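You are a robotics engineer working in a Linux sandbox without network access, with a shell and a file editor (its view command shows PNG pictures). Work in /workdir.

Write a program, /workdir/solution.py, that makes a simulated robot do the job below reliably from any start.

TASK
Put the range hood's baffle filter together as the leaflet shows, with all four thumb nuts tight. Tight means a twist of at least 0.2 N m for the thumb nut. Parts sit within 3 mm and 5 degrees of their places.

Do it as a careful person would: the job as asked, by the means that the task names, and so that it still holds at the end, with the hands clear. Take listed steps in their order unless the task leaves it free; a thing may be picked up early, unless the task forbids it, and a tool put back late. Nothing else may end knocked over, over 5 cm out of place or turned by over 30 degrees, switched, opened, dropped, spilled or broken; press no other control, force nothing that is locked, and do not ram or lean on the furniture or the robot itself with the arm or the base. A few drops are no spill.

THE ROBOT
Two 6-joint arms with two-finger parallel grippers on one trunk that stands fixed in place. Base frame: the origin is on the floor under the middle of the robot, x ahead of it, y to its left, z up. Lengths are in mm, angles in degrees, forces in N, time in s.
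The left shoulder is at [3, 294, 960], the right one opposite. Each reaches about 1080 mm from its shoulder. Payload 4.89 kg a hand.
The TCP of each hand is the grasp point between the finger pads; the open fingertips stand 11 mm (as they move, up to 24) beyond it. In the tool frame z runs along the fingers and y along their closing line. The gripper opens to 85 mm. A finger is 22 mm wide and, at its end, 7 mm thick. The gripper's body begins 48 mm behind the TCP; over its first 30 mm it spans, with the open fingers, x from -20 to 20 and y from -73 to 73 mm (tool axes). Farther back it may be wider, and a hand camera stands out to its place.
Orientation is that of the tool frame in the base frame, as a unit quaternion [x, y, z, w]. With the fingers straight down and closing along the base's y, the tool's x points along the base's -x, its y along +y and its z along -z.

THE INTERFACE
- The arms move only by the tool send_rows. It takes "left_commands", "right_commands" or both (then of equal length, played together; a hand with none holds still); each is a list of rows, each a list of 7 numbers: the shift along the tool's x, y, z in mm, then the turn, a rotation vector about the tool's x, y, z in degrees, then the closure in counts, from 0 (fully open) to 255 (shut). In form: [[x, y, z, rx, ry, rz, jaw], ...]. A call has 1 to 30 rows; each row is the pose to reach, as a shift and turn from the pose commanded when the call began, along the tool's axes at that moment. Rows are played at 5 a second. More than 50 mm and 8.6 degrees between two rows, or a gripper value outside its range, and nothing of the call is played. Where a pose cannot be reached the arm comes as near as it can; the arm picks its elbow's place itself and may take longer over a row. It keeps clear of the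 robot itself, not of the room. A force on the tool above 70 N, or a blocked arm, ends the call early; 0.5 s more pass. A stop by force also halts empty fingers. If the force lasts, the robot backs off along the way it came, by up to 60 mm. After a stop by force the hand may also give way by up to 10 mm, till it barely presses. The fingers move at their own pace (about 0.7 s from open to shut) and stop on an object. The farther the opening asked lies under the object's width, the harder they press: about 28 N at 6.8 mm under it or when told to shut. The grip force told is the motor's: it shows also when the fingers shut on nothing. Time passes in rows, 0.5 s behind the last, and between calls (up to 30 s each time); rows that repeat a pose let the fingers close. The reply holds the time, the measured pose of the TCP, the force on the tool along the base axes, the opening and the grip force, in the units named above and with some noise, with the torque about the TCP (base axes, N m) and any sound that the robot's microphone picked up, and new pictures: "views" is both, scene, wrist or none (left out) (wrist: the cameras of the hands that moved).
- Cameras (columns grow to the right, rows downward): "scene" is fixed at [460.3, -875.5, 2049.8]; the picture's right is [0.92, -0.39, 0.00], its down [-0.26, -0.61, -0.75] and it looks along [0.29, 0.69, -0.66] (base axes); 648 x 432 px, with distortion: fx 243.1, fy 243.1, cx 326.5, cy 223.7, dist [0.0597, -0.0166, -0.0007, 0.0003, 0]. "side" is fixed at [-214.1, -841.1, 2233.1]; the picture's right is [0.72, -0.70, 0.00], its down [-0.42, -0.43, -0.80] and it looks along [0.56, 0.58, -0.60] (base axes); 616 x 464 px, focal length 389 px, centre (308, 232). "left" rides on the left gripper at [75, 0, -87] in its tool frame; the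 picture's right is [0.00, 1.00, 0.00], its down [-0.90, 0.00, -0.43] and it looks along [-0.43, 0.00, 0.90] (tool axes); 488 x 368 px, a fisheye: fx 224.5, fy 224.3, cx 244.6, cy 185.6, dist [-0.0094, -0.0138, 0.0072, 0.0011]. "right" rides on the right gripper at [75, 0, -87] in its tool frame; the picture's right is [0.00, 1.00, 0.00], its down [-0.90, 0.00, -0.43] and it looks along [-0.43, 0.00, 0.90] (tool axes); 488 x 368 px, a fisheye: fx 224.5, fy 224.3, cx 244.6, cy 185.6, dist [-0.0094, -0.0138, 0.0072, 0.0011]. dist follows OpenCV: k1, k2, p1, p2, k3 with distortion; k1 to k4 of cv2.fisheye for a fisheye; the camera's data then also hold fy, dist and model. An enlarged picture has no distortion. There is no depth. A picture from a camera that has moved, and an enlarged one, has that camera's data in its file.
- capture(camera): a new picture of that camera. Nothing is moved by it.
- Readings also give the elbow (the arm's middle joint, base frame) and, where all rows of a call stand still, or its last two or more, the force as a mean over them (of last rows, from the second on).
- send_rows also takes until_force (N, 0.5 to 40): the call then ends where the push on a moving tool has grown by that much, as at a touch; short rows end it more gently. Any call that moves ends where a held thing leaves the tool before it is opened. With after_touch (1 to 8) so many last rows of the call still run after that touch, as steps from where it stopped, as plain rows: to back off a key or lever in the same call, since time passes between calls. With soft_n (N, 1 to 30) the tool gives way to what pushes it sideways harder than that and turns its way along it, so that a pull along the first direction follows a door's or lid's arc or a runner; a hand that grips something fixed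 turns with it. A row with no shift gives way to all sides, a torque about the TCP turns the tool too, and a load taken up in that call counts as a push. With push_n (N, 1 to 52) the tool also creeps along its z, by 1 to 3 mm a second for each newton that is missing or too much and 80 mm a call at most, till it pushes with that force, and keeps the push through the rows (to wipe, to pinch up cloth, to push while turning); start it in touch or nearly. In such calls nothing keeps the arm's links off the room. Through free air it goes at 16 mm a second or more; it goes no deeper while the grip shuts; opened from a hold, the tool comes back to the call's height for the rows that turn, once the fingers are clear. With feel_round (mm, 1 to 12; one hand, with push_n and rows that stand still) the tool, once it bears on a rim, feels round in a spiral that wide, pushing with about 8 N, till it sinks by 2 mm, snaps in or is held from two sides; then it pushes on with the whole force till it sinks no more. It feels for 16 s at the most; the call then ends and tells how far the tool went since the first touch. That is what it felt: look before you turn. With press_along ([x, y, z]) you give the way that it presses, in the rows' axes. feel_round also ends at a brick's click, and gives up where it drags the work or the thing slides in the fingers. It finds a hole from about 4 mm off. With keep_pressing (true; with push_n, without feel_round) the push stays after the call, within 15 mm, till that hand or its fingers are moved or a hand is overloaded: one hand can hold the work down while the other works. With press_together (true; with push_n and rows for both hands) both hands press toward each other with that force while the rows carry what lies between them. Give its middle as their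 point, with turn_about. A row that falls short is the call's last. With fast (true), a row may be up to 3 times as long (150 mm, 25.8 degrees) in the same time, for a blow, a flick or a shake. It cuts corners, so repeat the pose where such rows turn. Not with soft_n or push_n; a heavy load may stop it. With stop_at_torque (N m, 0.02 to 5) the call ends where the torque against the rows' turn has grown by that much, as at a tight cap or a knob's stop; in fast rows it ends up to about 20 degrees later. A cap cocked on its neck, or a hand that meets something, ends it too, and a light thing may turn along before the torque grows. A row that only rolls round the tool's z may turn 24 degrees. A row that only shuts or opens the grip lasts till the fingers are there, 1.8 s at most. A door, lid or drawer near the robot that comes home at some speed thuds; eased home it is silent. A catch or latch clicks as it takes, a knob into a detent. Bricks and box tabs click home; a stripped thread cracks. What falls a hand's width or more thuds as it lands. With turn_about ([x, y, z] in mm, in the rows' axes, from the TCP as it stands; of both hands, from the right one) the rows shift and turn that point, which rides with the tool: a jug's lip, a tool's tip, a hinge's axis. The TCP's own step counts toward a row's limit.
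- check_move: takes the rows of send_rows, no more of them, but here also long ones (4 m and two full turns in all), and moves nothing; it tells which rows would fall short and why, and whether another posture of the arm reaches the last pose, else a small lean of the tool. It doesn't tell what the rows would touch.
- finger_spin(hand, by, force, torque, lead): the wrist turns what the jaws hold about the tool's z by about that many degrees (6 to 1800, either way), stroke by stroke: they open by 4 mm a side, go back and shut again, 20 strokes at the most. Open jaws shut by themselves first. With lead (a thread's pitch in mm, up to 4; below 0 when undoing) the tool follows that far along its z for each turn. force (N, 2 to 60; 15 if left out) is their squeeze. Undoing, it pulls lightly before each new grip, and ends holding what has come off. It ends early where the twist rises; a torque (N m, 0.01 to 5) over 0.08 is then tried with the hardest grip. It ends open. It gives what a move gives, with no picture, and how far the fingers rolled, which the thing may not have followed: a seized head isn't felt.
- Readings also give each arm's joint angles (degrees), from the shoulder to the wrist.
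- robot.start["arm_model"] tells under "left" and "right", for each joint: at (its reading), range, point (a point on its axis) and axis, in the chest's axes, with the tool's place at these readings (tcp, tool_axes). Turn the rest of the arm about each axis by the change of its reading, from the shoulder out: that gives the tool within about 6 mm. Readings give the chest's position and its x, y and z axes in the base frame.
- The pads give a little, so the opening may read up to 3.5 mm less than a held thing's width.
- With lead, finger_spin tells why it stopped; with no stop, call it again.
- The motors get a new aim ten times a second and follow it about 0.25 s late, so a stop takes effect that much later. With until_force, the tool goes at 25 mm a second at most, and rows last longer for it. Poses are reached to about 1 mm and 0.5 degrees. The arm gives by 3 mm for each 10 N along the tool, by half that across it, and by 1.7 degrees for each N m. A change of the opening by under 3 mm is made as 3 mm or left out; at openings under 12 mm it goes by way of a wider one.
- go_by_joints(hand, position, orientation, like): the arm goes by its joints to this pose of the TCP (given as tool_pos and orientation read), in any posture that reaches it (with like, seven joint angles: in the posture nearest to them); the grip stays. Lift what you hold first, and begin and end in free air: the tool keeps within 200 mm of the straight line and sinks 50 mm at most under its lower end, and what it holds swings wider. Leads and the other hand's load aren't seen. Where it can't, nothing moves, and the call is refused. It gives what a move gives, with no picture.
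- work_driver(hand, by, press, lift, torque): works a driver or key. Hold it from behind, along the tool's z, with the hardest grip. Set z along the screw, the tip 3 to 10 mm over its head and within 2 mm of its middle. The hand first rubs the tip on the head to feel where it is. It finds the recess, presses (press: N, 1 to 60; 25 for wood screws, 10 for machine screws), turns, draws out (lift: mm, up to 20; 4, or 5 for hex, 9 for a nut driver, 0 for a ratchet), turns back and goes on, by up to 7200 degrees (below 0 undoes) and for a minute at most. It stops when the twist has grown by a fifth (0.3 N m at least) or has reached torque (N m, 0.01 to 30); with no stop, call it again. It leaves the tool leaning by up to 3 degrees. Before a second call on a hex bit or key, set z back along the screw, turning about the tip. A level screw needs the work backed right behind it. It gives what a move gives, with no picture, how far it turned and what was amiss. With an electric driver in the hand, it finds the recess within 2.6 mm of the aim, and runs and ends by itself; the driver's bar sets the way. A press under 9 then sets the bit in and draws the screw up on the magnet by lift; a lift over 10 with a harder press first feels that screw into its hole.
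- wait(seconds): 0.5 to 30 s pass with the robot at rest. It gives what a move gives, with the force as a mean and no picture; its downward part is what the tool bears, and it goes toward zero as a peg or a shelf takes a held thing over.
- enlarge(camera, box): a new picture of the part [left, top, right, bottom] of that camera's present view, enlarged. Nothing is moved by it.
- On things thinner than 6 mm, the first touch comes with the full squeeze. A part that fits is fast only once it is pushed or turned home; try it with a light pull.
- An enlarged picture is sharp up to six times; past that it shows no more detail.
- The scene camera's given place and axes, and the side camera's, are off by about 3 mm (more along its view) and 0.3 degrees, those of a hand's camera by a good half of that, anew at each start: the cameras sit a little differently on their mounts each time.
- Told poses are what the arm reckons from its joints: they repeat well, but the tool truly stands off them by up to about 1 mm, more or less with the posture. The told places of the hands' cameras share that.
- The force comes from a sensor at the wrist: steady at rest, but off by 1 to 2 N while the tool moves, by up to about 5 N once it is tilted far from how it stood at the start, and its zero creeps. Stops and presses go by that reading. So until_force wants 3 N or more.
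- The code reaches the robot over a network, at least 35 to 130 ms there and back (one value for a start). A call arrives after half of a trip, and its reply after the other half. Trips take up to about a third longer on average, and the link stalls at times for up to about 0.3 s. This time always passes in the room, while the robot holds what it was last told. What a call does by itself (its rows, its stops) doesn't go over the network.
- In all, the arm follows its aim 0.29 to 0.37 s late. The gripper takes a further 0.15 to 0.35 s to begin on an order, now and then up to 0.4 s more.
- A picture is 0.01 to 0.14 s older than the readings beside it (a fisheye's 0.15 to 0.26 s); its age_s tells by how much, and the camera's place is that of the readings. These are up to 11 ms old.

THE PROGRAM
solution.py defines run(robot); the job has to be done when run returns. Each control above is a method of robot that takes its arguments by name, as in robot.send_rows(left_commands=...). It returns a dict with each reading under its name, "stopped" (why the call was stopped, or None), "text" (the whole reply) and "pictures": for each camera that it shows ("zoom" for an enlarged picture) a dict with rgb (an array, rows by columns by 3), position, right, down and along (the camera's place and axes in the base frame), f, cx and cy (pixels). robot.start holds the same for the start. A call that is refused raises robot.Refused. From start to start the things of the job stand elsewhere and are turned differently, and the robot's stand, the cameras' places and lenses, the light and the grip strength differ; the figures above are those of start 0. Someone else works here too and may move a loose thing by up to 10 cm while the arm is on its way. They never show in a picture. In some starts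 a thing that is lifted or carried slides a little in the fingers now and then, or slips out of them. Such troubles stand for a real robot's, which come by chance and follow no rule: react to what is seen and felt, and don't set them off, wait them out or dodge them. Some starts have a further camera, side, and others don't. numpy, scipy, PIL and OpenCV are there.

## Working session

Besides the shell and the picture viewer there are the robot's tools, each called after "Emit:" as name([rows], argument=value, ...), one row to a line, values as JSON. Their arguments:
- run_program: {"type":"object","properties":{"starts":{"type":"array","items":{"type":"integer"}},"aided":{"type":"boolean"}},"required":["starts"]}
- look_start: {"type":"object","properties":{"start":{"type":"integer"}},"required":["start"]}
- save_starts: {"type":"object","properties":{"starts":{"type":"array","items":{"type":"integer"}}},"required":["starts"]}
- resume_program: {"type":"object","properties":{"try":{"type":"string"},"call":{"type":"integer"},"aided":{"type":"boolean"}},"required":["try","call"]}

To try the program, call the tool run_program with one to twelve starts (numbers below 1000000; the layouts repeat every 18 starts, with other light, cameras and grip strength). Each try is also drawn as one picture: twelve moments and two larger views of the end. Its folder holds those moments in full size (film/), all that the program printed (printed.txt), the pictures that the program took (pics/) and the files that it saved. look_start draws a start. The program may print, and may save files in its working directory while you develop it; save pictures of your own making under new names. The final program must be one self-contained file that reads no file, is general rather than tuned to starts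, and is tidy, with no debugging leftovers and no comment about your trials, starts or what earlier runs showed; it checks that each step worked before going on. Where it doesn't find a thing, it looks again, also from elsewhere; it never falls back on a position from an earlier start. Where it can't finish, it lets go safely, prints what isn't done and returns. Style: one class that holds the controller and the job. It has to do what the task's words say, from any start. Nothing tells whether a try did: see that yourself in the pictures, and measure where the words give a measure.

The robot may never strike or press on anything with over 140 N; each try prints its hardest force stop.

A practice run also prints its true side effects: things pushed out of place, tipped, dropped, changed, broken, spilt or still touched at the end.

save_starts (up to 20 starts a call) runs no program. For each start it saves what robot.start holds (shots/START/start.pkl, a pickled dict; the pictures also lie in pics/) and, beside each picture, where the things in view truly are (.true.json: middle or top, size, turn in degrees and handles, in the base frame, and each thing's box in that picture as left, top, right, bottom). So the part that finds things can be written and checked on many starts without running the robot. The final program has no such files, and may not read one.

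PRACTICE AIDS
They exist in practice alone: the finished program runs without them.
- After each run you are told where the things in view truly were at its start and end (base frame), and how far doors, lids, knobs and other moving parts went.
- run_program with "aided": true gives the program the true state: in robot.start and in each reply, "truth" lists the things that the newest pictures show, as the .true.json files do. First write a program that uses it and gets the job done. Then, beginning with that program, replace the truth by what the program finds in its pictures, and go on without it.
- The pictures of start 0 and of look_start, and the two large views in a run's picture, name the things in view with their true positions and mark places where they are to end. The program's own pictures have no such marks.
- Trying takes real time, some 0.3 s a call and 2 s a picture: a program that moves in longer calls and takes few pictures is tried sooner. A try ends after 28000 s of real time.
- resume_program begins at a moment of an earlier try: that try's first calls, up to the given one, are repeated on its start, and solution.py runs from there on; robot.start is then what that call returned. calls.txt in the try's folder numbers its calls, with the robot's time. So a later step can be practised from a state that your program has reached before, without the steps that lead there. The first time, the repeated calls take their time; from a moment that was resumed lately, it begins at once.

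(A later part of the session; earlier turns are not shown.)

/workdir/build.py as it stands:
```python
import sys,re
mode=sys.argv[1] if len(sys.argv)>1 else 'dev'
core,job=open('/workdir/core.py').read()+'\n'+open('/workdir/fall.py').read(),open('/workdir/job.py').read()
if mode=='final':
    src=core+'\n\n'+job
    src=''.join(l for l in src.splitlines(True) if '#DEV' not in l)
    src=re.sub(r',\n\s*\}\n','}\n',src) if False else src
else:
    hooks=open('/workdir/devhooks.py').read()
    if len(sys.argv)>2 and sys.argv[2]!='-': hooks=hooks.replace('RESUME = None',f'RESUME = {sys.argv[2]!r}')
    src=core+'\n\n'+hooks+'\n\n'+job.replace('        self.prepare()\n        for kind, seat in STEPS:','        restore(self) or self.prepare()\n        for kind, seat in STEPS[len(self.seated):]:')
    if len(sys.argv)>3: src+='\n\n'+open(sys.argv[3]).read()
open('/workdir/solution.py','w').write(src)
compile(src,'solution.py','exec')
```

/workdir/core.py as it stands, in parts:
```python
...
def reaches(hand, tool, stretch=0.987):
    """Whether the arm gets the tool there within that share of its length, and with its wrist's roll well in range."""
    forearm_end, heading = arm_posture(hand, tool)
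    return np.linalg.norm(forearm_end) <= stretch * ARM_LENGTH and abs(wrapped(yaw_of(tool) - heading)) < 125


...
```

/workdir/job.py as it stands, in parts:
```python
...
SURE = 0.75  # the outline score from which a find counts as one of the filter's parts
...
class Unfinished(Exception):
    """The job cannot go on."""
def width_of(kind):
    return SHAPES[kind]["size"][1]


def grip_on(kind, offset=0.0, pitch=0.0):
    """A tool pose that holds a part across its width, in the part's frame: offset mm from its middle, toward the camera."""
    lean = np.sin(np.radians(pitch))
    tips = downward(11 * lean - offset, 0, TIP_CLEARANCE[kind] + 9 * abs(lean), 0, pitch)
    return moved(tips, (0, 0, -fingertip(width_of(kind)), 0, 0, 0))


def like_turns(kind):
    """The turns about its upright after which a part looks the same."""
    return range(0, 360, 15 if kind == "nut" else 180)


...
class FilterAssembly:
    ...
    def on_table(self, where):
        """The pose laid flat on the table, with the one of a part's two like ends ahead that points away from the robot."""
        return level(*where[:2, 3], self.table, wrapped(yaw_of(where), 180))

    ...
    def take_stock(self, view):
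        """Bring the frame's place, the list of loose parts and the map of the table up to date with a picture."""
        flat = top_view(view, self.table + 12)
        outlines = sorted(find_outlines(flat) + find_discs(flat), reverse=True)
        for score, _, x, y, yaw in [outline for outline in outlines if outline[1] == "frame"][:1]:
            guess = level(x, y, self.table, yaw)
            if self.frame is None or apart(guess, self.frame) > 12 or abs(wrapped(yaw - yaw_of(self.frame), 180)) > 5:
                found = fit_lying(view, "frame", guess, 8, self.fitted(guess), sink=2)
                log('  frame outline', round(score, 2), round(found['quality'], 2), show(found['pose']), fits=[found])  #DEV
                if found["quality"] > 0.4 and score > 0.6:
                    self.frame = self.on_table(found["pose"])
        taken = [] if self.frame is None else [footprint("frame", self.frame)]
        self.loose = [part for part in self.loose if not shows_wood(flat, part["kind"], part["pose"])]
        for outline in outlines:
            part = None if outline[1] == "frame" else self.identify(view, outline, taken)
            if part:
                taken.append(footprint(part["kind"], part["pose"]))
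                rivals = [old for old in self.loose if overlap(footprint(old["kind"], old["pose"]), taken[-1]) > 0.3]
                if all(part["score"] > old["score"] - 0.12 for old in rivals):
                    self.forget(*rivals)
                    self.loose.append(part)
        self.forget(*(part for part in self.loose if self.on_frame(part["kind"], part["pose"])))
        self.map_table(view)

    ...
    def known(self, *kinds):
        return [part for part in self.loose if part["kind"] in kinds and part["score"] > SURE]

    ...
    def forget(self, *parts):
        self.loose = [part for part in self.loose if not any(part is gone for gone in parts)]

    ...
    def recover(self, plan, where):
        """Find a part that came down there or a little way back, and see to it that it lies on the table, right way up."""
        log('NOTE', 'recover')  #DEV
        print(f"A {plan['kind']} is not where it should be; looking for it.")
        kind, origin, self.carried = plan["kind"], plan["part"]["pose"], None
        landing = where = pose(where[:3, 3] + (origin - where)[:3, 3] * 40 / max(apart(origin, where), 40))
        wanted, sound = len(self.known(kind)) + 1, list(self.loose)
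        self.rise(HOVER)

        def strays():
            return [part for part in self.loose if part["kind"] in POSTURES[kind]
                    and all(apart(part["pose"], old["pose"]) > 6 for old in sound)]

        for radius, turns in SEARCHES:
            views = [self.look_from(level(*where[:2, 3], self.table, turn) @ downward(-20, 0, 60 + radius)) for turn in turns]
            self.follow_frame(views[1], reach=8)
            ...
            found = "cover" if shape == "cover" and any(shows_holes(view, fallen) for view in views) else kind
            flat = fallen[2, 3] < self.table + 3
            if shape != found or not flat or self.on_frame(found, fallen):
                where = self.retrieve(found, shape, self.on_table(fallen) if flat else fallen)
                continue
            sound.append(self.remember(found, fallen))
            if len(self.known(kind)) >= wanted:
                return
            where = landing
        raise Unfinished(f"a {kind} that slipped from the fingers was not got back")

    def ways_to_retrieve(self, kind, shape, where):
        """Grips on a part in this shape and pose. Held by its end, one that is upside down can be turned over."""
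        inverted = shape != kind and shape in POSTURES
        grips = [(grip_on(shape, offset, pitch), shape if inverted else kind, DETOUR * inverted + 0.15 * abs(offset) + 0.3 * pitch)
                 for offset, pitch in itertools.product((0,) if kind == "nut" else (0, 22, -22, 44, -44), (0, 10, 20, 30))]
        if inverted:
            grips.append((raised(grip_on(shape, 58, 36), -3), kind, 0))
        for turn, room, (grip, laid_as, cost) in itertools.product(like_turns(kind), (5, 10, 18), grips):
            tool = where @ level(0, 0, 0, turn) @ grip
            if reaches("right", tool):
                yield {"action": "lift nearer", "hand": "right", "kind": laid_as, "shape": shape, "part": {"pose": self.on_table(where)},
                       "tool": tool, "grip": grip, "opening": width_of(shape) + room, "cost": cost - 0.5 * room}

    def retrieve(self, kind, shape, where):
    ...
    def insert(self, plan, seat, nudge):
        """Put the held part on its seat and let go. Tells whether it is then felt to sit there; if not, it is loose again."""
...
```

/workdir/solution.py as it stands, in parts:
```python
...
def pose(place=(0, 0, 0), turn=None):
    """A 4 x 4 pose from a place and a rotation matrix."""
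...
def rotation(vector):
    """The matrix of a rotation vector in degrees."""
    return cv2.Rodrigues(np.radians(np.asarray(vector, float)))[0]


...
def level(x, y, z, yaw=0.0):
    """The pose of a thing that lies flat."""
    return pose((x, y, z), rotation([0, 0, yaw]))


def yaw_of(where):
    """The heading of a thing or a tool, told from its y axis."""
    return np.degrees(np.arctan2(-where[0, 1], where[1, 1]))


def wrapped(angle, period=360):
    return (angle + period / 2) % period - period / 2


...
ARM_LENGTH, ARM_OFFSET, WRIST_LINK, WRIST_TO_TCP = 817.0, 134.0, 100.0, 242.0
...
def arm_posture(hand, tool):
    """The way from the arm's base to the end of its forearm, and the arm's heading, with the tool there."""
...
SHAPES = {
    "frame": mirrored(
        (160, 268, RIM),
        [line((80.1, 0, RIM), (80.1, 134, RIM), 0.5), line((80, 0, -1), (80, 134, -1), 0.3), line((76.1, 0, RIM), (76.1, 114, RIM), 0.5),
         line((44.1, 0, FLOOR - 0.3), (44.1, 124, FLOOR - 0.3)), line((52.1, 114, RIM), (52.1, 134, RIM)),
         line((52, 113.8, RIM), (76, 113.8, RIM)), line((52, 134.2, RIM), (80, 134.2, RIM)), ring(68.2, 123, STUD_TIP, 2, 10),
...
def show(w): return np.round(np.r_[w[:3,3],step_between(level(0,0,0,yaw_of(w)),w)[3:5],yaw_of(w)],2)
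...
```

```bash
cd /workdir && cp job.py old/job_037.py && python3 - <<'EOF'
import re
s=open('job.py').read()
old='''                if all(part["score"] > old["score"] - 0.12 for old in rivals):
                    self.forget(*rivals)
'''
new='''                if all(part["score"] > old["score"] - 0.12 and (part["score"] > SURE or old["score"] <= SURE) for old in rivals):
                    self.forget(*rivals)
'''
assert old in s
s=s.replace(old,new)
open('job.py','w').write(s)
EOF
python3 build.py dev && python3 - <<'EOF'
import sys; sys.path.insert(0,'/workdir')
import numpy as np
from solution import *
where=level(863.3,-194.7,769.8,88.6)@pose(turn=rotation([34,0,0]))
print(SHAPES['bar']['size'], show(where))
for bank in (0,-10,-14,-20,-28,-34):
  for turn in (0,180):
    r=[]
    for off in (0,22,-22,44,-44):
      for pitch in (0,20):
        tool=where@pose(turn=rotation([bank,0,0]))@level(0,0,0,turn)@grip_on('bar',off,pitch)
        r.append(round(np.linalg.norm(arm_posture('right',tool)[0])/ARM_LENGTH,3)*(1 if abs(wrapped(yaw_of(tool)-arm_posture('right',tool)[1]))<125 else -1))
    print(bank,turn,r)
EOF
```

```text
[268.  16.   9.] [ 863.3 -194.7  769.8   34.     0.    88.6]
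0 0 [np.float64(1.09), np.float64(1.057), np.float64(1.083), np.float64(1.054), np.float64(1.097), np.float64(1.061), np.float64(1.078), np.float64(1.051), np.float64(1.104), np.float64(1.066)]
0 180 [np.float64(1.09), np.float64(1.116), np.float64(1.097), np.float64(1.125), np.float64(1.083), np.float64(1.107), np.float64(1.104), np.float64(1.135), np.float64(1.078), np.float64(1.098)]
-10 0 [np.float64(1.032), np.float64(1.001), np.float64(1.025), np.float64(0.997), np.float64(1.039), np.float64(1.005), np.float64(1.019), np.float64(0.993), np.float64(1.047), np.float64(1.01)]
-10 180 [np.float64(1.032), np.float64(1.061), np.float64(1.039), np.float64(1.071), np.float64(1.025), np.float64(1.052), np.float64(1.047), np.float64(1.081), np.float64(1.019), np.float64(1.043)]
-14 0 [np.float64(1.008), np.float64(0.977), np.float64(1.002), np.float64(0.973), np.float64(1.016), np.float64(0.982), np.float64(0.995), np.float64(0.97), np.float64(1.024), np.float64(0.987)]
-14 180 [np.float64(1.008), np.float64(1.039), np.float64(1.016), np.float64(1.049), np.float64(1.002), np.float64(1.029), np.float64(1.024), np.float64(1.059), np.float64(0.995), np.float64(1.02)]
-20 0 [np.float64(0.973), np.float64(0.943), np.float64(0.966), np.float64(0.938), np.float64(0.98), np.float64(0.947), np.float64(0.959), np.float64(0.935), np.float64(0.989), np.float64(0.953)]
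-20 180 [np.float64(0.973), np.float64(1.005), np.float64(0.98), np.float64(1.015), np.float64(0.966), np.float64(0.995), np.float64(0.989), np.float64(1.026), np.float64(0.959), np.float64(0.986)]
-28 0 [np.float64(0.925), np.float64(0.896), np.float64(0.918), np.float64(0.892), np.float64(0.933), np.float64(0.902), np.float64(0.911), np.float64(0.888), np.float64(0.942), np.float64(0.908)]
-28 180 [np.float64(0.925), np.float64(0.96), np.float64(0.933), np.float64(0.971), np.float64(0.918), np.float64(0.95), np.float64(0.942), np.float64(0.982), np.float64(0.911), np.float64(0.94)]
-34 0 [np.float64(0.891), np.float64(0.863), np.float64(0.883), np.float64(0.858), np.float64(0.899), np.float64(0.868), np.float64(0.876), np.float64(0.854), np.float64(0.908), np.float64(0.874)]
-34 180 [np.float64(0.891), np.float64(0.927), np.float64(0.899), np.float64(0.938), np.float64(0.883), np.float64(0.917), np.float64(0.908), np.float64(0.949), np.float64(0.876), np.float64(0.907)]
```

```bash
cd /workdir && python3 - <<'EOF'
s=open('job.py').read()
old='''        for turn, room, (grip, laid_as, cost) in itertools.product(like_turns(kind), (5, 10, 18), grips):
            tool = where @ level(0, 0, 0, turn) @ grip
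            if reaches("right", tool):
                yield {"action": "lift nearer", "hand": "right", "kind": laid_as, "shape": shape, "part": {"pose": self.on_table(where)},
                       "tool": tool, "grip": grip, "opening": width_of(shape) + room, "cost": cost - 0.5 * room}
'''
new='''        for turn, askew, room, (grip, laid_as, cost) in itertools.product(like_turns(kind), (0, 20, -20), (5, 10, 18), grips):
            tool = where @ level(0, 0, 0, turn) @ pose(turn=rotation([askew, 0, 0])) @ grip
            if reaches("right", tool):
                yield {"action": "lift nearer", "hand": "right", "kind": laid_as, "shape": shape, "part": {"pose": self.on_table(where)},
                       "tool": tool, "grip": grip, "opening": width_of(shape) + room, "cost": cost + 5 * abs(askew) - 0.5 * room}
'''
assert old in s
s=s.replace(old,new)
old='''        """Grips on a part in this shape and pose. Held by its end, one that is upside down can be turned over."""
'''
new='''        """Grips on a part in this shape and pose.

        Held by its end, one that is upside down can be turned over. One that is gripped askew turns square in the jaws.
        """
'''
assert old in s
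s=s.replace(old,new)
old='''            where = landing
        raise Unfinished(f"a {kind} that slipped from the fingers was not got back")
'''
new='''            where = landing
        if len(sound) == sound_before:
            raise Unfinished(f"a {kind} that slipped from the fingers was not got back")
'''
assert old in s
s=s.replace(old,new)
old='''        wanted, sound = len(self.known(kind)) + 1, list(self.loose)
'''
new='''        wanted, sound, sound_before = len(self.known(kind)) + 1, list(self.loose), len(self.loose)
'''
assert old in s
s=s.replace(old,new)
open('job.py','w').write(s)
EOF
python3 build.py dev - x12.py && awk 'length>140 && !/#DEV/' job.py | wc -l
```

```text
0
```

Emit:
run_program(starts=[37,60], aided=true)

```text
start 37: the program ran to its end; ended at 2320 s after 715 calls; force stops 0; side effects: none; picture: runs/038_start37/film.png
truly, at the start (base frame, mm): filter frame middle [812.0, -198.0, 763.0], turned -91.0 degrees; grease trough middle [735.0, 6.0, 747.0], turned -91.0 degrees; grease trough middle [714.0, 101.0, 747.0], turned -101.0 degrees; grease trough middle [677.0, 180.0, 747.0], turned -84.0 degrees; grease trough middle [906.0, 176.0, 747.0], turned -75.0 degrees; grease trough middle [905.0, 82.0, 747.0], turned -95.0 degrees; baffle cover middle [694.0, -386.0, 747.0], turned -88.0 degrees; baffle cover middle [753.0, -477.0, 747.0], turned -115.0 degrees; baffle cover middle [908.0, -382.0, 747.0], turned -82.0 degrees; baffle cover middle [920.0, -593.0, 747.0], turned 91.0 degrees; clamp bar middle [606.0, -98.0, 744.0], turned 88.0 degrees; clamp bar middle [693.0, -183.0, 744.0], turned -90.0 degrees; thumb nut middle [713.0, -560.0, 748.0], turned -18.0 degrees; thumb nut middle [649.0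, -296.0, 748.0], turned -14.0 degrees; thumb nut middle [1047.0, -470.0, 748.0], turned 70.0 degrees; thumb nut middle [641.0, -575.0, 748.0], turned -21.0 degrees
truly, at the end (base frame, mm): filter frame middle [809.0, -197.0, 763.0], turned -91.0 degrees; grease trough middle [807.0, -290.0, 752.0], turned -91.0 degrees; grease trough middle [808.0, -243.0, 752.0], turned -91.0 degrees; grease trough middle [808.0, -198.0, 752.0], turned -91.0 degrees; grease trough middle [811.0, -105.0, 752.0], turned -91.0 degrees; grease trough middle [810.0, -151.0, 752.0], turned -91.0 degrees; baffle cover middle [809.0, -173.0, 759.0], turned -91.0 degrees; baffle cover middle [808.0, -219.0, 759.0], turned -91.0 degrees; baffle cover middle [810.0, -128.0, 759.0], turned -91.0 degrees; baffle cover middle [808.0, -266.0, 759.0], turned 89.0 degrees; clamp bar middle [877.0, -198.0, 771.0], turned -91.0 degrees; clamp bar middle [742.0, -195.0, 771.0], turned -91.0 degrees; thumb nut middle [738.0, -318.0, 783.0], turned -51.0 degrees; thumb nut middle [879.0, -76.0, 783.0], turned -46.0 degrees; thumb nut middle [880.0, -439.0, 753.0], turned -6.0 degrees; thumb nut middle [743.0, -73.0, 783.0], turned 11.0 degrees
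A trough is not where it should be; looking for it.
A trough is not where it should be; looking for it.
A cover is not where it should be; looking for it.
A cover is not where it should be; looking for it.
A cover is not where it should be; looking for it.
A cover is not where it should be; looking for it.
A bar is not where it should be; looking for it.
A thumb nut is on its seat, tightened to 0.36 N m.
A thumb nut is on its seat, tightened to 0.36 N m.
A nut is not where it should be; looking for it.
A thumb nut is on its seat, tightened to 0.3 N m.
A nut is not where it should be; looking for it.
A nut is not where it should be; looking for it.
A nut is not where it should be; looking for it.
A nut is not where it should be; looking for it.
Stopped: no nut was found within reach
Not done: 1 x nut still to be fitted.

start 60: the program ran to its end; ended at 2107 s after 689 calls; force stops 0; side effects: none; picture: runs/038_start60/film.png
truly, at the start (base frame, mm): filter frame middle [874.0, -135.0, 763.0], turned -89.0 degrees; grease trough middle [710.0, 45.0, 747.0], turned -89.0 degrees; grease trough middle [682.0, 117.0, 747.0], turned -101.0 degrees; grease trough middle [689.0, 222.0, 747.0], turned 78.0 degrees; grease trough middle [894.0, 51.0, 747.0], turned -86.0 degrees; grease trough middle [1017.0, 149.0, 747.0], turned 83.0 degrees; baffle cover middle [722.0, -325.0, 747.0], turned -91.0 degrees; baffle cover middle [717.0, -385.0, 747.0], turned -85.0 degrees; baffle cover middle [890.0, -325.0, 747.0], turned -88.0 degrees; baffle cover middle [943.0, -401.0, 747.0], turned -106.0 degrees; clamp bar middle [623.0, -135.0, 744.0], turned -88.0 degrees; clamp bar middle [735.0, -150.0, 744.0], turned -86.0 degrees; thumb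 nut middle [700.0, -448.0, 748.0], turned -10.0 degrees; thumb nut middle [628.0, -527.0, 748.0], turned 112.0 degrees; thumb nut middle [819.0, -446.0, 748.0], turned 129.0 degrees; thumb nut middle [605.0, -354.0, 748.0], turned 23.0 degrees
truly, at the end (base frame, mm): filter frame middle [830.0, -151.0, 763.0], turned -74.0 degrees; grease trough middle [857.0, -239.0, 752.0], turned -73.0 degrees; grease trough middle [843.0, -195.0, 752.0], turned -74.0 degrees; grease trough middle [830.0, -150.0, 752.0], turned 106.0 degrees; grease trough middle [818.0, -106.0, 752.0], turned -74.0 degrees; grease trough middle [805.0, -62.0, 752.0], turned 107.0 degrees; baffle cover middle [824.0, -128.0, 759.0], turned -74.0 degrees; baffle cover middle [837.0, -172.0, 759.0], turned -74.0 degrees; baffle cover middle [812.0, -85.0, 759.0], turned -74.0 degrees; baffle cover middle [850.0, -216.0, 759.0], turned -74.0 degrees; clamp bar middle [765.0, -171.0, 771.0], turned -73.0 degrees; clamp bar middle [896.0, -132.0, 771.0], turned -74.0 degrees; thumb nut middle [731.0, -52.0, 783.0], turned -71.0 degrees; thumb nut middle [930.0, -249.0, 783.0], turned -29.0 degrees; thumb nut middle [861.0, -14.0, 783.0], turned 97.0 degrees; thumb nut middle [800.0, -287.0, 783.0], turned -10.0 degrees
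A trough is not where it should be; looking for it.
A cover is not where it should be; looking for it.
A bar is not where it should be; looking for it.
A bar is not where it should be; looking for it.
A thumb nut is on its seat, tightened to 0.42 N m.
A thumb nut is on its seat, tightened to 0.42 N m.
A nut is not where it should be; looking for it.
A thumb nut is on its seat, tightened to 0.42 N m.
A nut is not where it should be; looking for it.
A thumb nut is on its seat, tightened to 0.42 N m.
The filter is put together, and all four nuts are tight.
```

```bash
cd /workdir && python3 build.py final && sed -n 1,330p solution.py
```

```text
"""Puts a range hood's baffle filter together: five troughs, four covers, two bars and four thumb nuts on a frame.

Everything is found in the hand cameras' pictures, by laying the parts' known shapes on the edges there. Each part is
felt on its seat before the next one is taken. Lengths are in mm, angles in degrees, and poses are 4 x 4 matrices.
"""

import collections
import functools
import itertools

import cv2
import numpy as np
from scipy.optimize import least_squares
from scipy.spatial.transform import Rotation

# ---------------------------------------------------------------- poses

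UP = np.array([0.0, 0.0, 1.0])


def pose(place=(0, 0, 0), turn=None):
    """A 4 x 4 pose from a place and a rotation matrix."""
    result = np.eye(4)
    result[:3, 3] = place
    if turn is not None:
        result[:3, :3] = turn
    return result


def rotation(vector):
    """The matrix of a rotation vector in degrees."""
    return cv2.Rodrigues(np.radians(np.asarray(vector, float)))[0]


def moved(where, step):
    """The pose shifted by step[:3] and turned by step[3:], in its own axes."""
    return where @ pose(step[:3], rotation(step[3:]))


def step_between(start, end):
    """The step with which moved() leads from one pose to the other."""
    change = np.linalg.inv(start) @ end
    return np.r_[change[:3, 3], Rotation.from_matrix(change[:3, :3]).as_rotvec(degrees=True)]


def level(x, y, z, yaw=0.0):
    """The pose of a thing that lies flat."""
    return pose((x, y, z), rotation([0, 0, yaw]))


def yaw_of(where):
    """The heading of a thing or a tool, told from its y axis."""
    return np.degrees(np.arctan2(-where[0, 1], where[1, 1]))


def wrapped(angle, period=360):
    return (angle + period / 2) % period - period / 2


def apply(where, points):
    return np.asarray(points, float) @ where[:3, :3].T + where[:3, 3]


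def raised(where, height):
    return pose((0, 0, height)) @ where


def swung(where, pivot, angle):
    """The pose turned about the upright through a point."""
    foot = np.array([*pivot[:2], 0])
    return level(*foot, angle) @ pose(-foot) @ where


def apart(a, b):
    """The level distance between two poses."""
    return np.linalg.norm(a[:2, 3] - b[:2, 3])


def downward(x, y, z, yaw=0.0, pitch=0.0, bank=0.0):
    """A tool pose with the fingers down. At yaw 0 the camera is on the robot's side; pitch swings the tips away from it."""
    return level(x, y, z, yaw) @ pose(turn=rotation([bank, 0, 0]) @ rotation([0, 180 - pitch, 0]))


def stance_of(tool):
    """The six numbers from which downward() makes this tool pose."""
    return np.r_[tool[:3, 3], yaw_of(tool), np.degrees([np.arctan2(-tool[2, 0], -tool[2, 2]), np.arcsin(tool[2, 1])])]


# ---------------------------------------------------------------- the robot

ARM_BASE = {"left": np.array([60.0, 420.0, 960.0]), "right": np.array([60.0, -420.0, 960.0])}
ARM_LENGTH, ARM_OFFSET, WRIST_LINK, WRIST_TO_TCP = 817.0, 134.0, 100.0, 242.0
FOREARM_LEFT_LIMIT = 200.0
WIDE_OPEN = 85.0
RIB_SETBACK = 6.5  # the fingers are thin for this far from their tips; behind that each has a rib on its back


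def arm_posture(hand, tool):
    """The way from the arm's base to the end of its forearm, and the arm's heading, with the tool there."""
    wrist = tool[:3, 3] - WRIST_TO_TCP * tool[:3, 2] - ARM_BASE[hand]
    aside = np.arcsin(min(1.0, ARM_OFFSET / np.hypot(*wrist[:2])))
    heading = np.arctan2(wrist[1], wrist[0]) + (aside if hand == "left" else -aside)
    across = np.array([-np.sin(heading), np.cos(heading), 0])
    link = np.cross(tool[:3, 2], across)
    return wrist - across * (wrist @ across) - WRIST_LINK * link / np.linalg.norm(link), np.degrees(heading)


def reaches(hand, tool, stretch=0.987):
    """Whether the arm gets the tool there within that share of its length, and with its wrist's roll well in range."""
    forearm_end, heading = arm_posture(hand, tool)
    return np.linalg.norm(forearm_end) <= stretch * ARM_LENGTH and abs(wrapped(yaw_of(tool) - heading)) < 125


def clears_counter(hand, tool):
    """Whether the forearm keeps away from the kitchen counter, and the things on it, beyond the table's left end."""
    return ARM_BASE[hand][1] + arm_posture(hand, tool)[0][1] < FOREARM_LEFT_LIMIT


def drawn_in(hand, tool):
    """The tool pose, drawn toward the arm's base as far as it takes to be reached."""
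    way = (ARM_BASE[hand] - tool[:3, 3]) * (1, 1, 0)
    nearer = (pose(way / np.linalg.norm(way) * distance) @ tool for distance in range(0, 300, 2))
    return next((where for where in nearer if reaches(hand, where)), tool)


def jaw_counts(opening):
    return round(3 * (WIDE_OPEN - opening))


def fingertip(opening):
    """How far the fingertips stand beyond the TCP at this opening."""
    return np.interp(opening, [0, 25, 36, 48, 58, 72, 85], [24.2, 23.8, 22.9, 21.2, 19.2, 15.5, 11.0])


def pressing_on(point, yaw, pitch):
    """The tool pose with which the lowest edge of the shut fingertips lies at this point."""
    return moved(downward(*point, yaw, pitch), (-11, 0, -fingertip(0), 0, 0, 0))


def hand_boxes(opening):
    """Boxes round the fingers, their links and the gripper's body, in the tool frame."""
    half, tip = opening / 2, fingertip(opening)
    one_side = np.array([[(-11.5, half - 0.5, tip - 39), (11.5, half + 7.5, tip + 0.5)],
                         [(-8, half + 6, tip - 45), (8, half + 14.5, tip - RIB_SETBACK)],
                         [(-20, half / 2 + 4, -90), (20, half + 35, tip - 42)],
                         [(-40, 0, -140), (24, 42, -52)]])
    return np.sort(np.vstack([one_side, one_side * (1, -1, 1)]), axis=1)


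def box_points(boxes, counts=(3, 3, 3)):
    """A grid of points through each of the boxes, so many along each axis."""
    shares = np.array(list(itertools.product(*(np.linspace(0, 1, count) for count in counts))))
    return np.vstack([low + shares * (high - low) for low, high in np.asarray(boxes, float)])


@functools.lru_cache(maxsize=None)
def hand_points(opening):
    """Points all over the hand, its camera included, in the tool frame."""
    return box_points([*hand_boxes(opening), [(24, -22, -110), (95, 22, -70)]])


# ---------------------------------------------------------------- the parts
# Each part's origin is the middle of its underside. Troughs, covers and bars are long in x; the frame is long in y.


def line(a, b, weight=1.0, spacing=2.5, facing=UP):
    """Samples of a straight edge. Columns: point, tangent, the way it has to face to be seen, weight."""
    a, b = np.array(a, float), np.array(b, float)
    length = np.linalg.norm(b - a)
    count = max(2, int(length / spacing))
    shares = ((np.arange(count) + 0.5) / count)[:, None]
    return np.hstack([a + shares * (b - a), np.tile(np.r_[(b - a) / length, facing, weight], (count, 1))])


def ring(x, y, z, radius, count, foot=False):
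    """Samples of a level circle; the foot of a cylinder shows on its near side only."""
    angle = (np.arange(count) + 0.5) * 2 * np.pi / count
    out = np.stack([np.cos(angle), np.sin(angle), 0 * angle], 1)
    facing = out if foot else np.tile(UP, (count, 1))
    return np.hstack([(x, y, z) + radius * out, np.cross(UP, out), facing, np.ones((count, 1))])


def plain_end(x, half_width, z):
    """Samples just inside a part's end, where its face is plain: contrast there speaks against a fit."""
    return np.vstack([line((x - inset, 0, z), (x - inset, half_width, z), -2.5) for inset in np.arange(2, 9, 1.2)])


def mirrored(size, edges, boxes):
    """A whole shape from the edges and the solid boxes of its quarter at positive x and y."""
    edges, boxes = np.vstack(edges), np.array(boxes, float)
    signs = [np.array([sx, sy, 1.0]) for sx in (1, -1) for sy in (1, -1)]
    return {"size": np.array(size, float),
            "edges": np.vstack([edges * np.r_[sign, sign, sign, 1] for sign in signs]),
            "boxes": np.unique(np.sort(np.vstack([boxes * sign for sign in signs]), axis=1), axis=0)}


FLOOR, CROSSPIECE, DIVIDER, RIM, STUD_TIP = 5.0, 12.0, 25.0, 27.0, 46.0
TOP = {"trough": 1.8, "cover": 15.0, "bar": 9.0, "nut": 15.0,  # the height of the plain upper face
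       "channel on edge": 36.0, "bar on edge": 16.0, "upturned nut": 10.2}

SHAPES = {
    "frame": mirrored(
        (160, 268, RIM),
        [line((80.1, 0, RIM), (80.1, 134, RIM), 0.5), line((80, 0, -1), (80, 134, -1), 0.3), line((76.1, 0, RIM), (76.1, 114, RIM), 0.5),
         line((44.1, 0, FLOOR - 0.3), (44.1, 124, FLOOR - 0.3)), line((52.1, 114, RIM), (52.1, 134, RIM)),
         line((52, 113.8, RIM), (76, 113.8, RIM)), line((52, 134.2, RIM), (80, 134.2, RIM)), ring(68.2, 123, STUD_TIP, 2, 10),
         *(line((0, y, CROSSPIECE - 0.3), (44, y, CROSSPIECE - 0.3)) for y in (124.5, 134.2)),
         *(line((55, y + side, DIVIDER), (76, y + side, DIVIDER)) for y in (23, 69) for side in (-2.6, 2.6))],
        [[(76.1, -134, 0), (80, 134, RIM)], [(44.1, -134, 0), (76.1, 134, FLOOR - 0.3)], [(52.1, 114, 0), (76.1, 134, RIM)],
         [(-44, 124.5, 0), (44, 134, CROSSPIECE - 0.3)], [(65, 120, 0), (71, 126, STUD_TIP)],
         *([(46, y - 2.5, 0), (76, y + 2.5, DIVIDER)] for y in (23, 69))]),
    "trough": mirrored(
        (150, 36, 15),
        [line((0, 18, 15), (75, 18, 15)), line((0, 16.2, 15), (75, 16.2, 15)), line((0, 18, 0), (75, 18, 0), 0.5),
         line((75.2, 0, 1.8), (75.2, 16, 1.8), 2, 1.5), plain_end(75, 12, 1.8)],
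        [[(-75, 16.2, 0), (75, 18, 15)], [(-75, -18, 0), (75, 18, 1.8)]]),
    "cover": mirrored(
        (150, 36, 15),
        [line((0, 18, 15), (75, 18, 15)), line((0, 18, 0), (75, 18, 0), 0.5), line((75, 0, 15), (75, 17, 15), 1, 1.5),
         ring(51, 0, 15, 3.2, 12)[:6], plain_end(75, 12, 15)],
        [[(-75, -18, 0), (75, 18, 15)]]),
    "bar": mirrored(
        (268, 16, 9),
        [*(line((0, 8, z), (134, 8, z)) for z in (0, 9)), *(line((134, 0, z), (134, 8, z), 2, 1.5) for z in (0, 9)),
         ring(123, 0, 9, 3.7, 16)[:8]],
        [[(-134, -8, 0), (134, 8, 9)]]),
    "nut": mirrored(
        (27, 27, 15),
        [ring(0, 0, 15, 13.4, 48)[:12], ring(0, 0, 4.8, 13.4, 48, foot=True)[:12], ring(0, 0, 15, 3.3, 16)[:4]],
        [[(-9.5, -9.5, 5), (9.5, 9.5, 15)]]),
    "upturned nut": mirrored(
        (27, 27, 15),
        [ring(0, 0, 10.2, 13.4, 48)[:12], ring(0, 0, 0, 13.4, 48, foot=True)[:12], ring(0, 0, 14, 8, 32)[:8]],
        [[(-9.5, -9.5, 0), (9.5, 9.5, 10)]]),
    "channel on edge": {"size": np.array([150.0, 15.0, 36.0])},
    "bar on edge": {"size": np.array([268.0, 9.0, 16.0])},
}

# The shapes that a part can take when it falls. Upside down, a trough has a cover's shape, and a cover a trough's.
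POSTURES = {"trough": ("trough", "cover", "channel on edge"), "cover": ("cover", "trough", "channel on edge"),
            "bar": ("bar", "bar on edge"), "nut": ("nut", "upturned nut")}

# The leaflet's steps in their order: each part's kind and its seat in the frame. A nut's yaw is where the hand begins to turn it.
STEPS = ([("trough", level(0, y, FLOOR)) for y in (-92, -46, 0, 46, 92)]
         + [("cover", level(0, y, RIM - 15)) for y in (69, 23, -23, -69)]
         + [("bar", level(x, 0, RIM, 90)) for x in (-68, 68)]
         + [("nut", level(x, y, RIM + 9, 85)) for x, y in ((68, 123), (-68, -123), (-68, 123), (68, -123))])


def footprint(kind, where, margin=0.0):
    """The corners of a part's outline on the table."""
    half = SHAPES[kind]["size"] / 2 + margin
    return apply(where, half * [(1, 1, 0), (1, -1, 0), (-1, -1, 0), (-1, 1, 0)])[:, :2].astype(np.float32)


def overlap(a, b):
    """How much of the smaller of two outlines lies within the other."""
    return cv2.intersectConvexConvex(a, b)[0] / min(cv2.contourArea(a), cv2.contourArea(b))


# ---------------------------------------------------------------- pictures


def make_view(picture, tool, opening, mount):
    """What is needed of a hand camera's picture; mount corrects the camera's told pose."""
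    axes = Rotation.from_matrix(np.stack([picture["right"], picture["down"], picture["along"]], 1)).as_matrix()
    told = pose(picture["position"], axes)
    return {"rgb": cv2.GaussianBlur(np.asarray(picture["rgb"], np.float32), (0, 0), 0.7),
            "told": told, "camera": told @ mount, "tool": tool, "opening": opening,
            "focal": np.array([picture["f"], picture.get("fy", picture["f"])]),
            "centre": np.array([picture["cx"], picture["cy"]]) - 0.6,
            "dist": np.array(picture["dist"]) if picture.get("model") == "fisheye" else None}


def project(view, points):
    """The pixels of base-frame points."""
    local = (points - view["camera"][:3, 3]) @ view["camera"][:3, :3]
    if view["dist"] is None:
        flat = local[..., :2] / np.maximum(local[..., 2:], 1e-3)
    else:
        radius = np.hypot(local[..., 0], local[..., 1]) + 1e-9
        angle = np.arctan2(radius, local[..., 2])
        bent = angle * np.polyval(np.r_[view["dist"][::-1], 1], angle ** 2)
        flat = local[..., :2] * (bent / radius)[..., None]
    return flat * view["focal"] + view["centre"]


def in_picture(view, pixels, margin):
    height, width = view["rgb"].shape[:2]
    inside = np.all((pixels > margin) & (pixels < np.array([width, height]) - 1 - margin), axis=-1)
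    if view["dist"] is not None:
        inside &= np.linalg.norm(pixels - view["centre"], axis=-1) < width / 2 - 5 - margin
    return inside


def in_sight(view, points, solids=(), margin=1):
    """Which points the picture shows, past the hand and the solids (pairs of kind and pose)."""
    seen = in_picture(view, project(view, points), margin)
    for boxes, where in [(hand_boxes(view["opening"]), view["tool"])] + [(SHAPES[kind]["boxes"], at) for kind, at in solids]:
        back = np.linalg.inv(where)
        eye = apply(back, view["camera"][:3, 3])
        rays = apply(back, points) - eye
        scale = 1 / np.where(np.abs(rays) < 1e-9, 1e-9, rays)
        for low, high in boxes:
            a, b = (low + 0.25 - eye) * scale, (high - 0.25 - eye) * scale
            enter, leave = np.minimum(a, b).max(-1), np.maximum(a, b).min(-1)
            seen &= ~((enter < leave) & (enter < 1) & (leave > 0))
    return seen


def sample(view, pixels):
    """The colours at a two-dimensional array of pixels."""
    pixels = pixels.astype(np.float32)
    return cv2.remap(view["rgb"], pixels[..., 0], pixels[..., 1], cv2.INTER_LINEAR, borderMode=cv2.BORDER_REPLICATE)


# ---------------------------------------------------------------- laying a shape on a picture's edges

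PROFILE_STEP = 0.5


def edge_profiles(view, kind, where, solids, reach, plain=False):
    """For each visible edge sample, the picture's contrast along the edge's normal, reach mm to either side."""
    edges = SHAPES[kind]["edges"]
    points = apply(where, edges[:, :3])
    to_eye = view["camera"][:3, 3] - points
    seen = (np.sum(edges[:, 6:9] @ where[:3, :3].T * to_eye, 1) > 0) & ((edges[:, 9] > 0) | plain)
    seen &= in_sight(view, points, [(kind, where), *solids], margin=4)
    if seen.sum() < 8:
        return None
```

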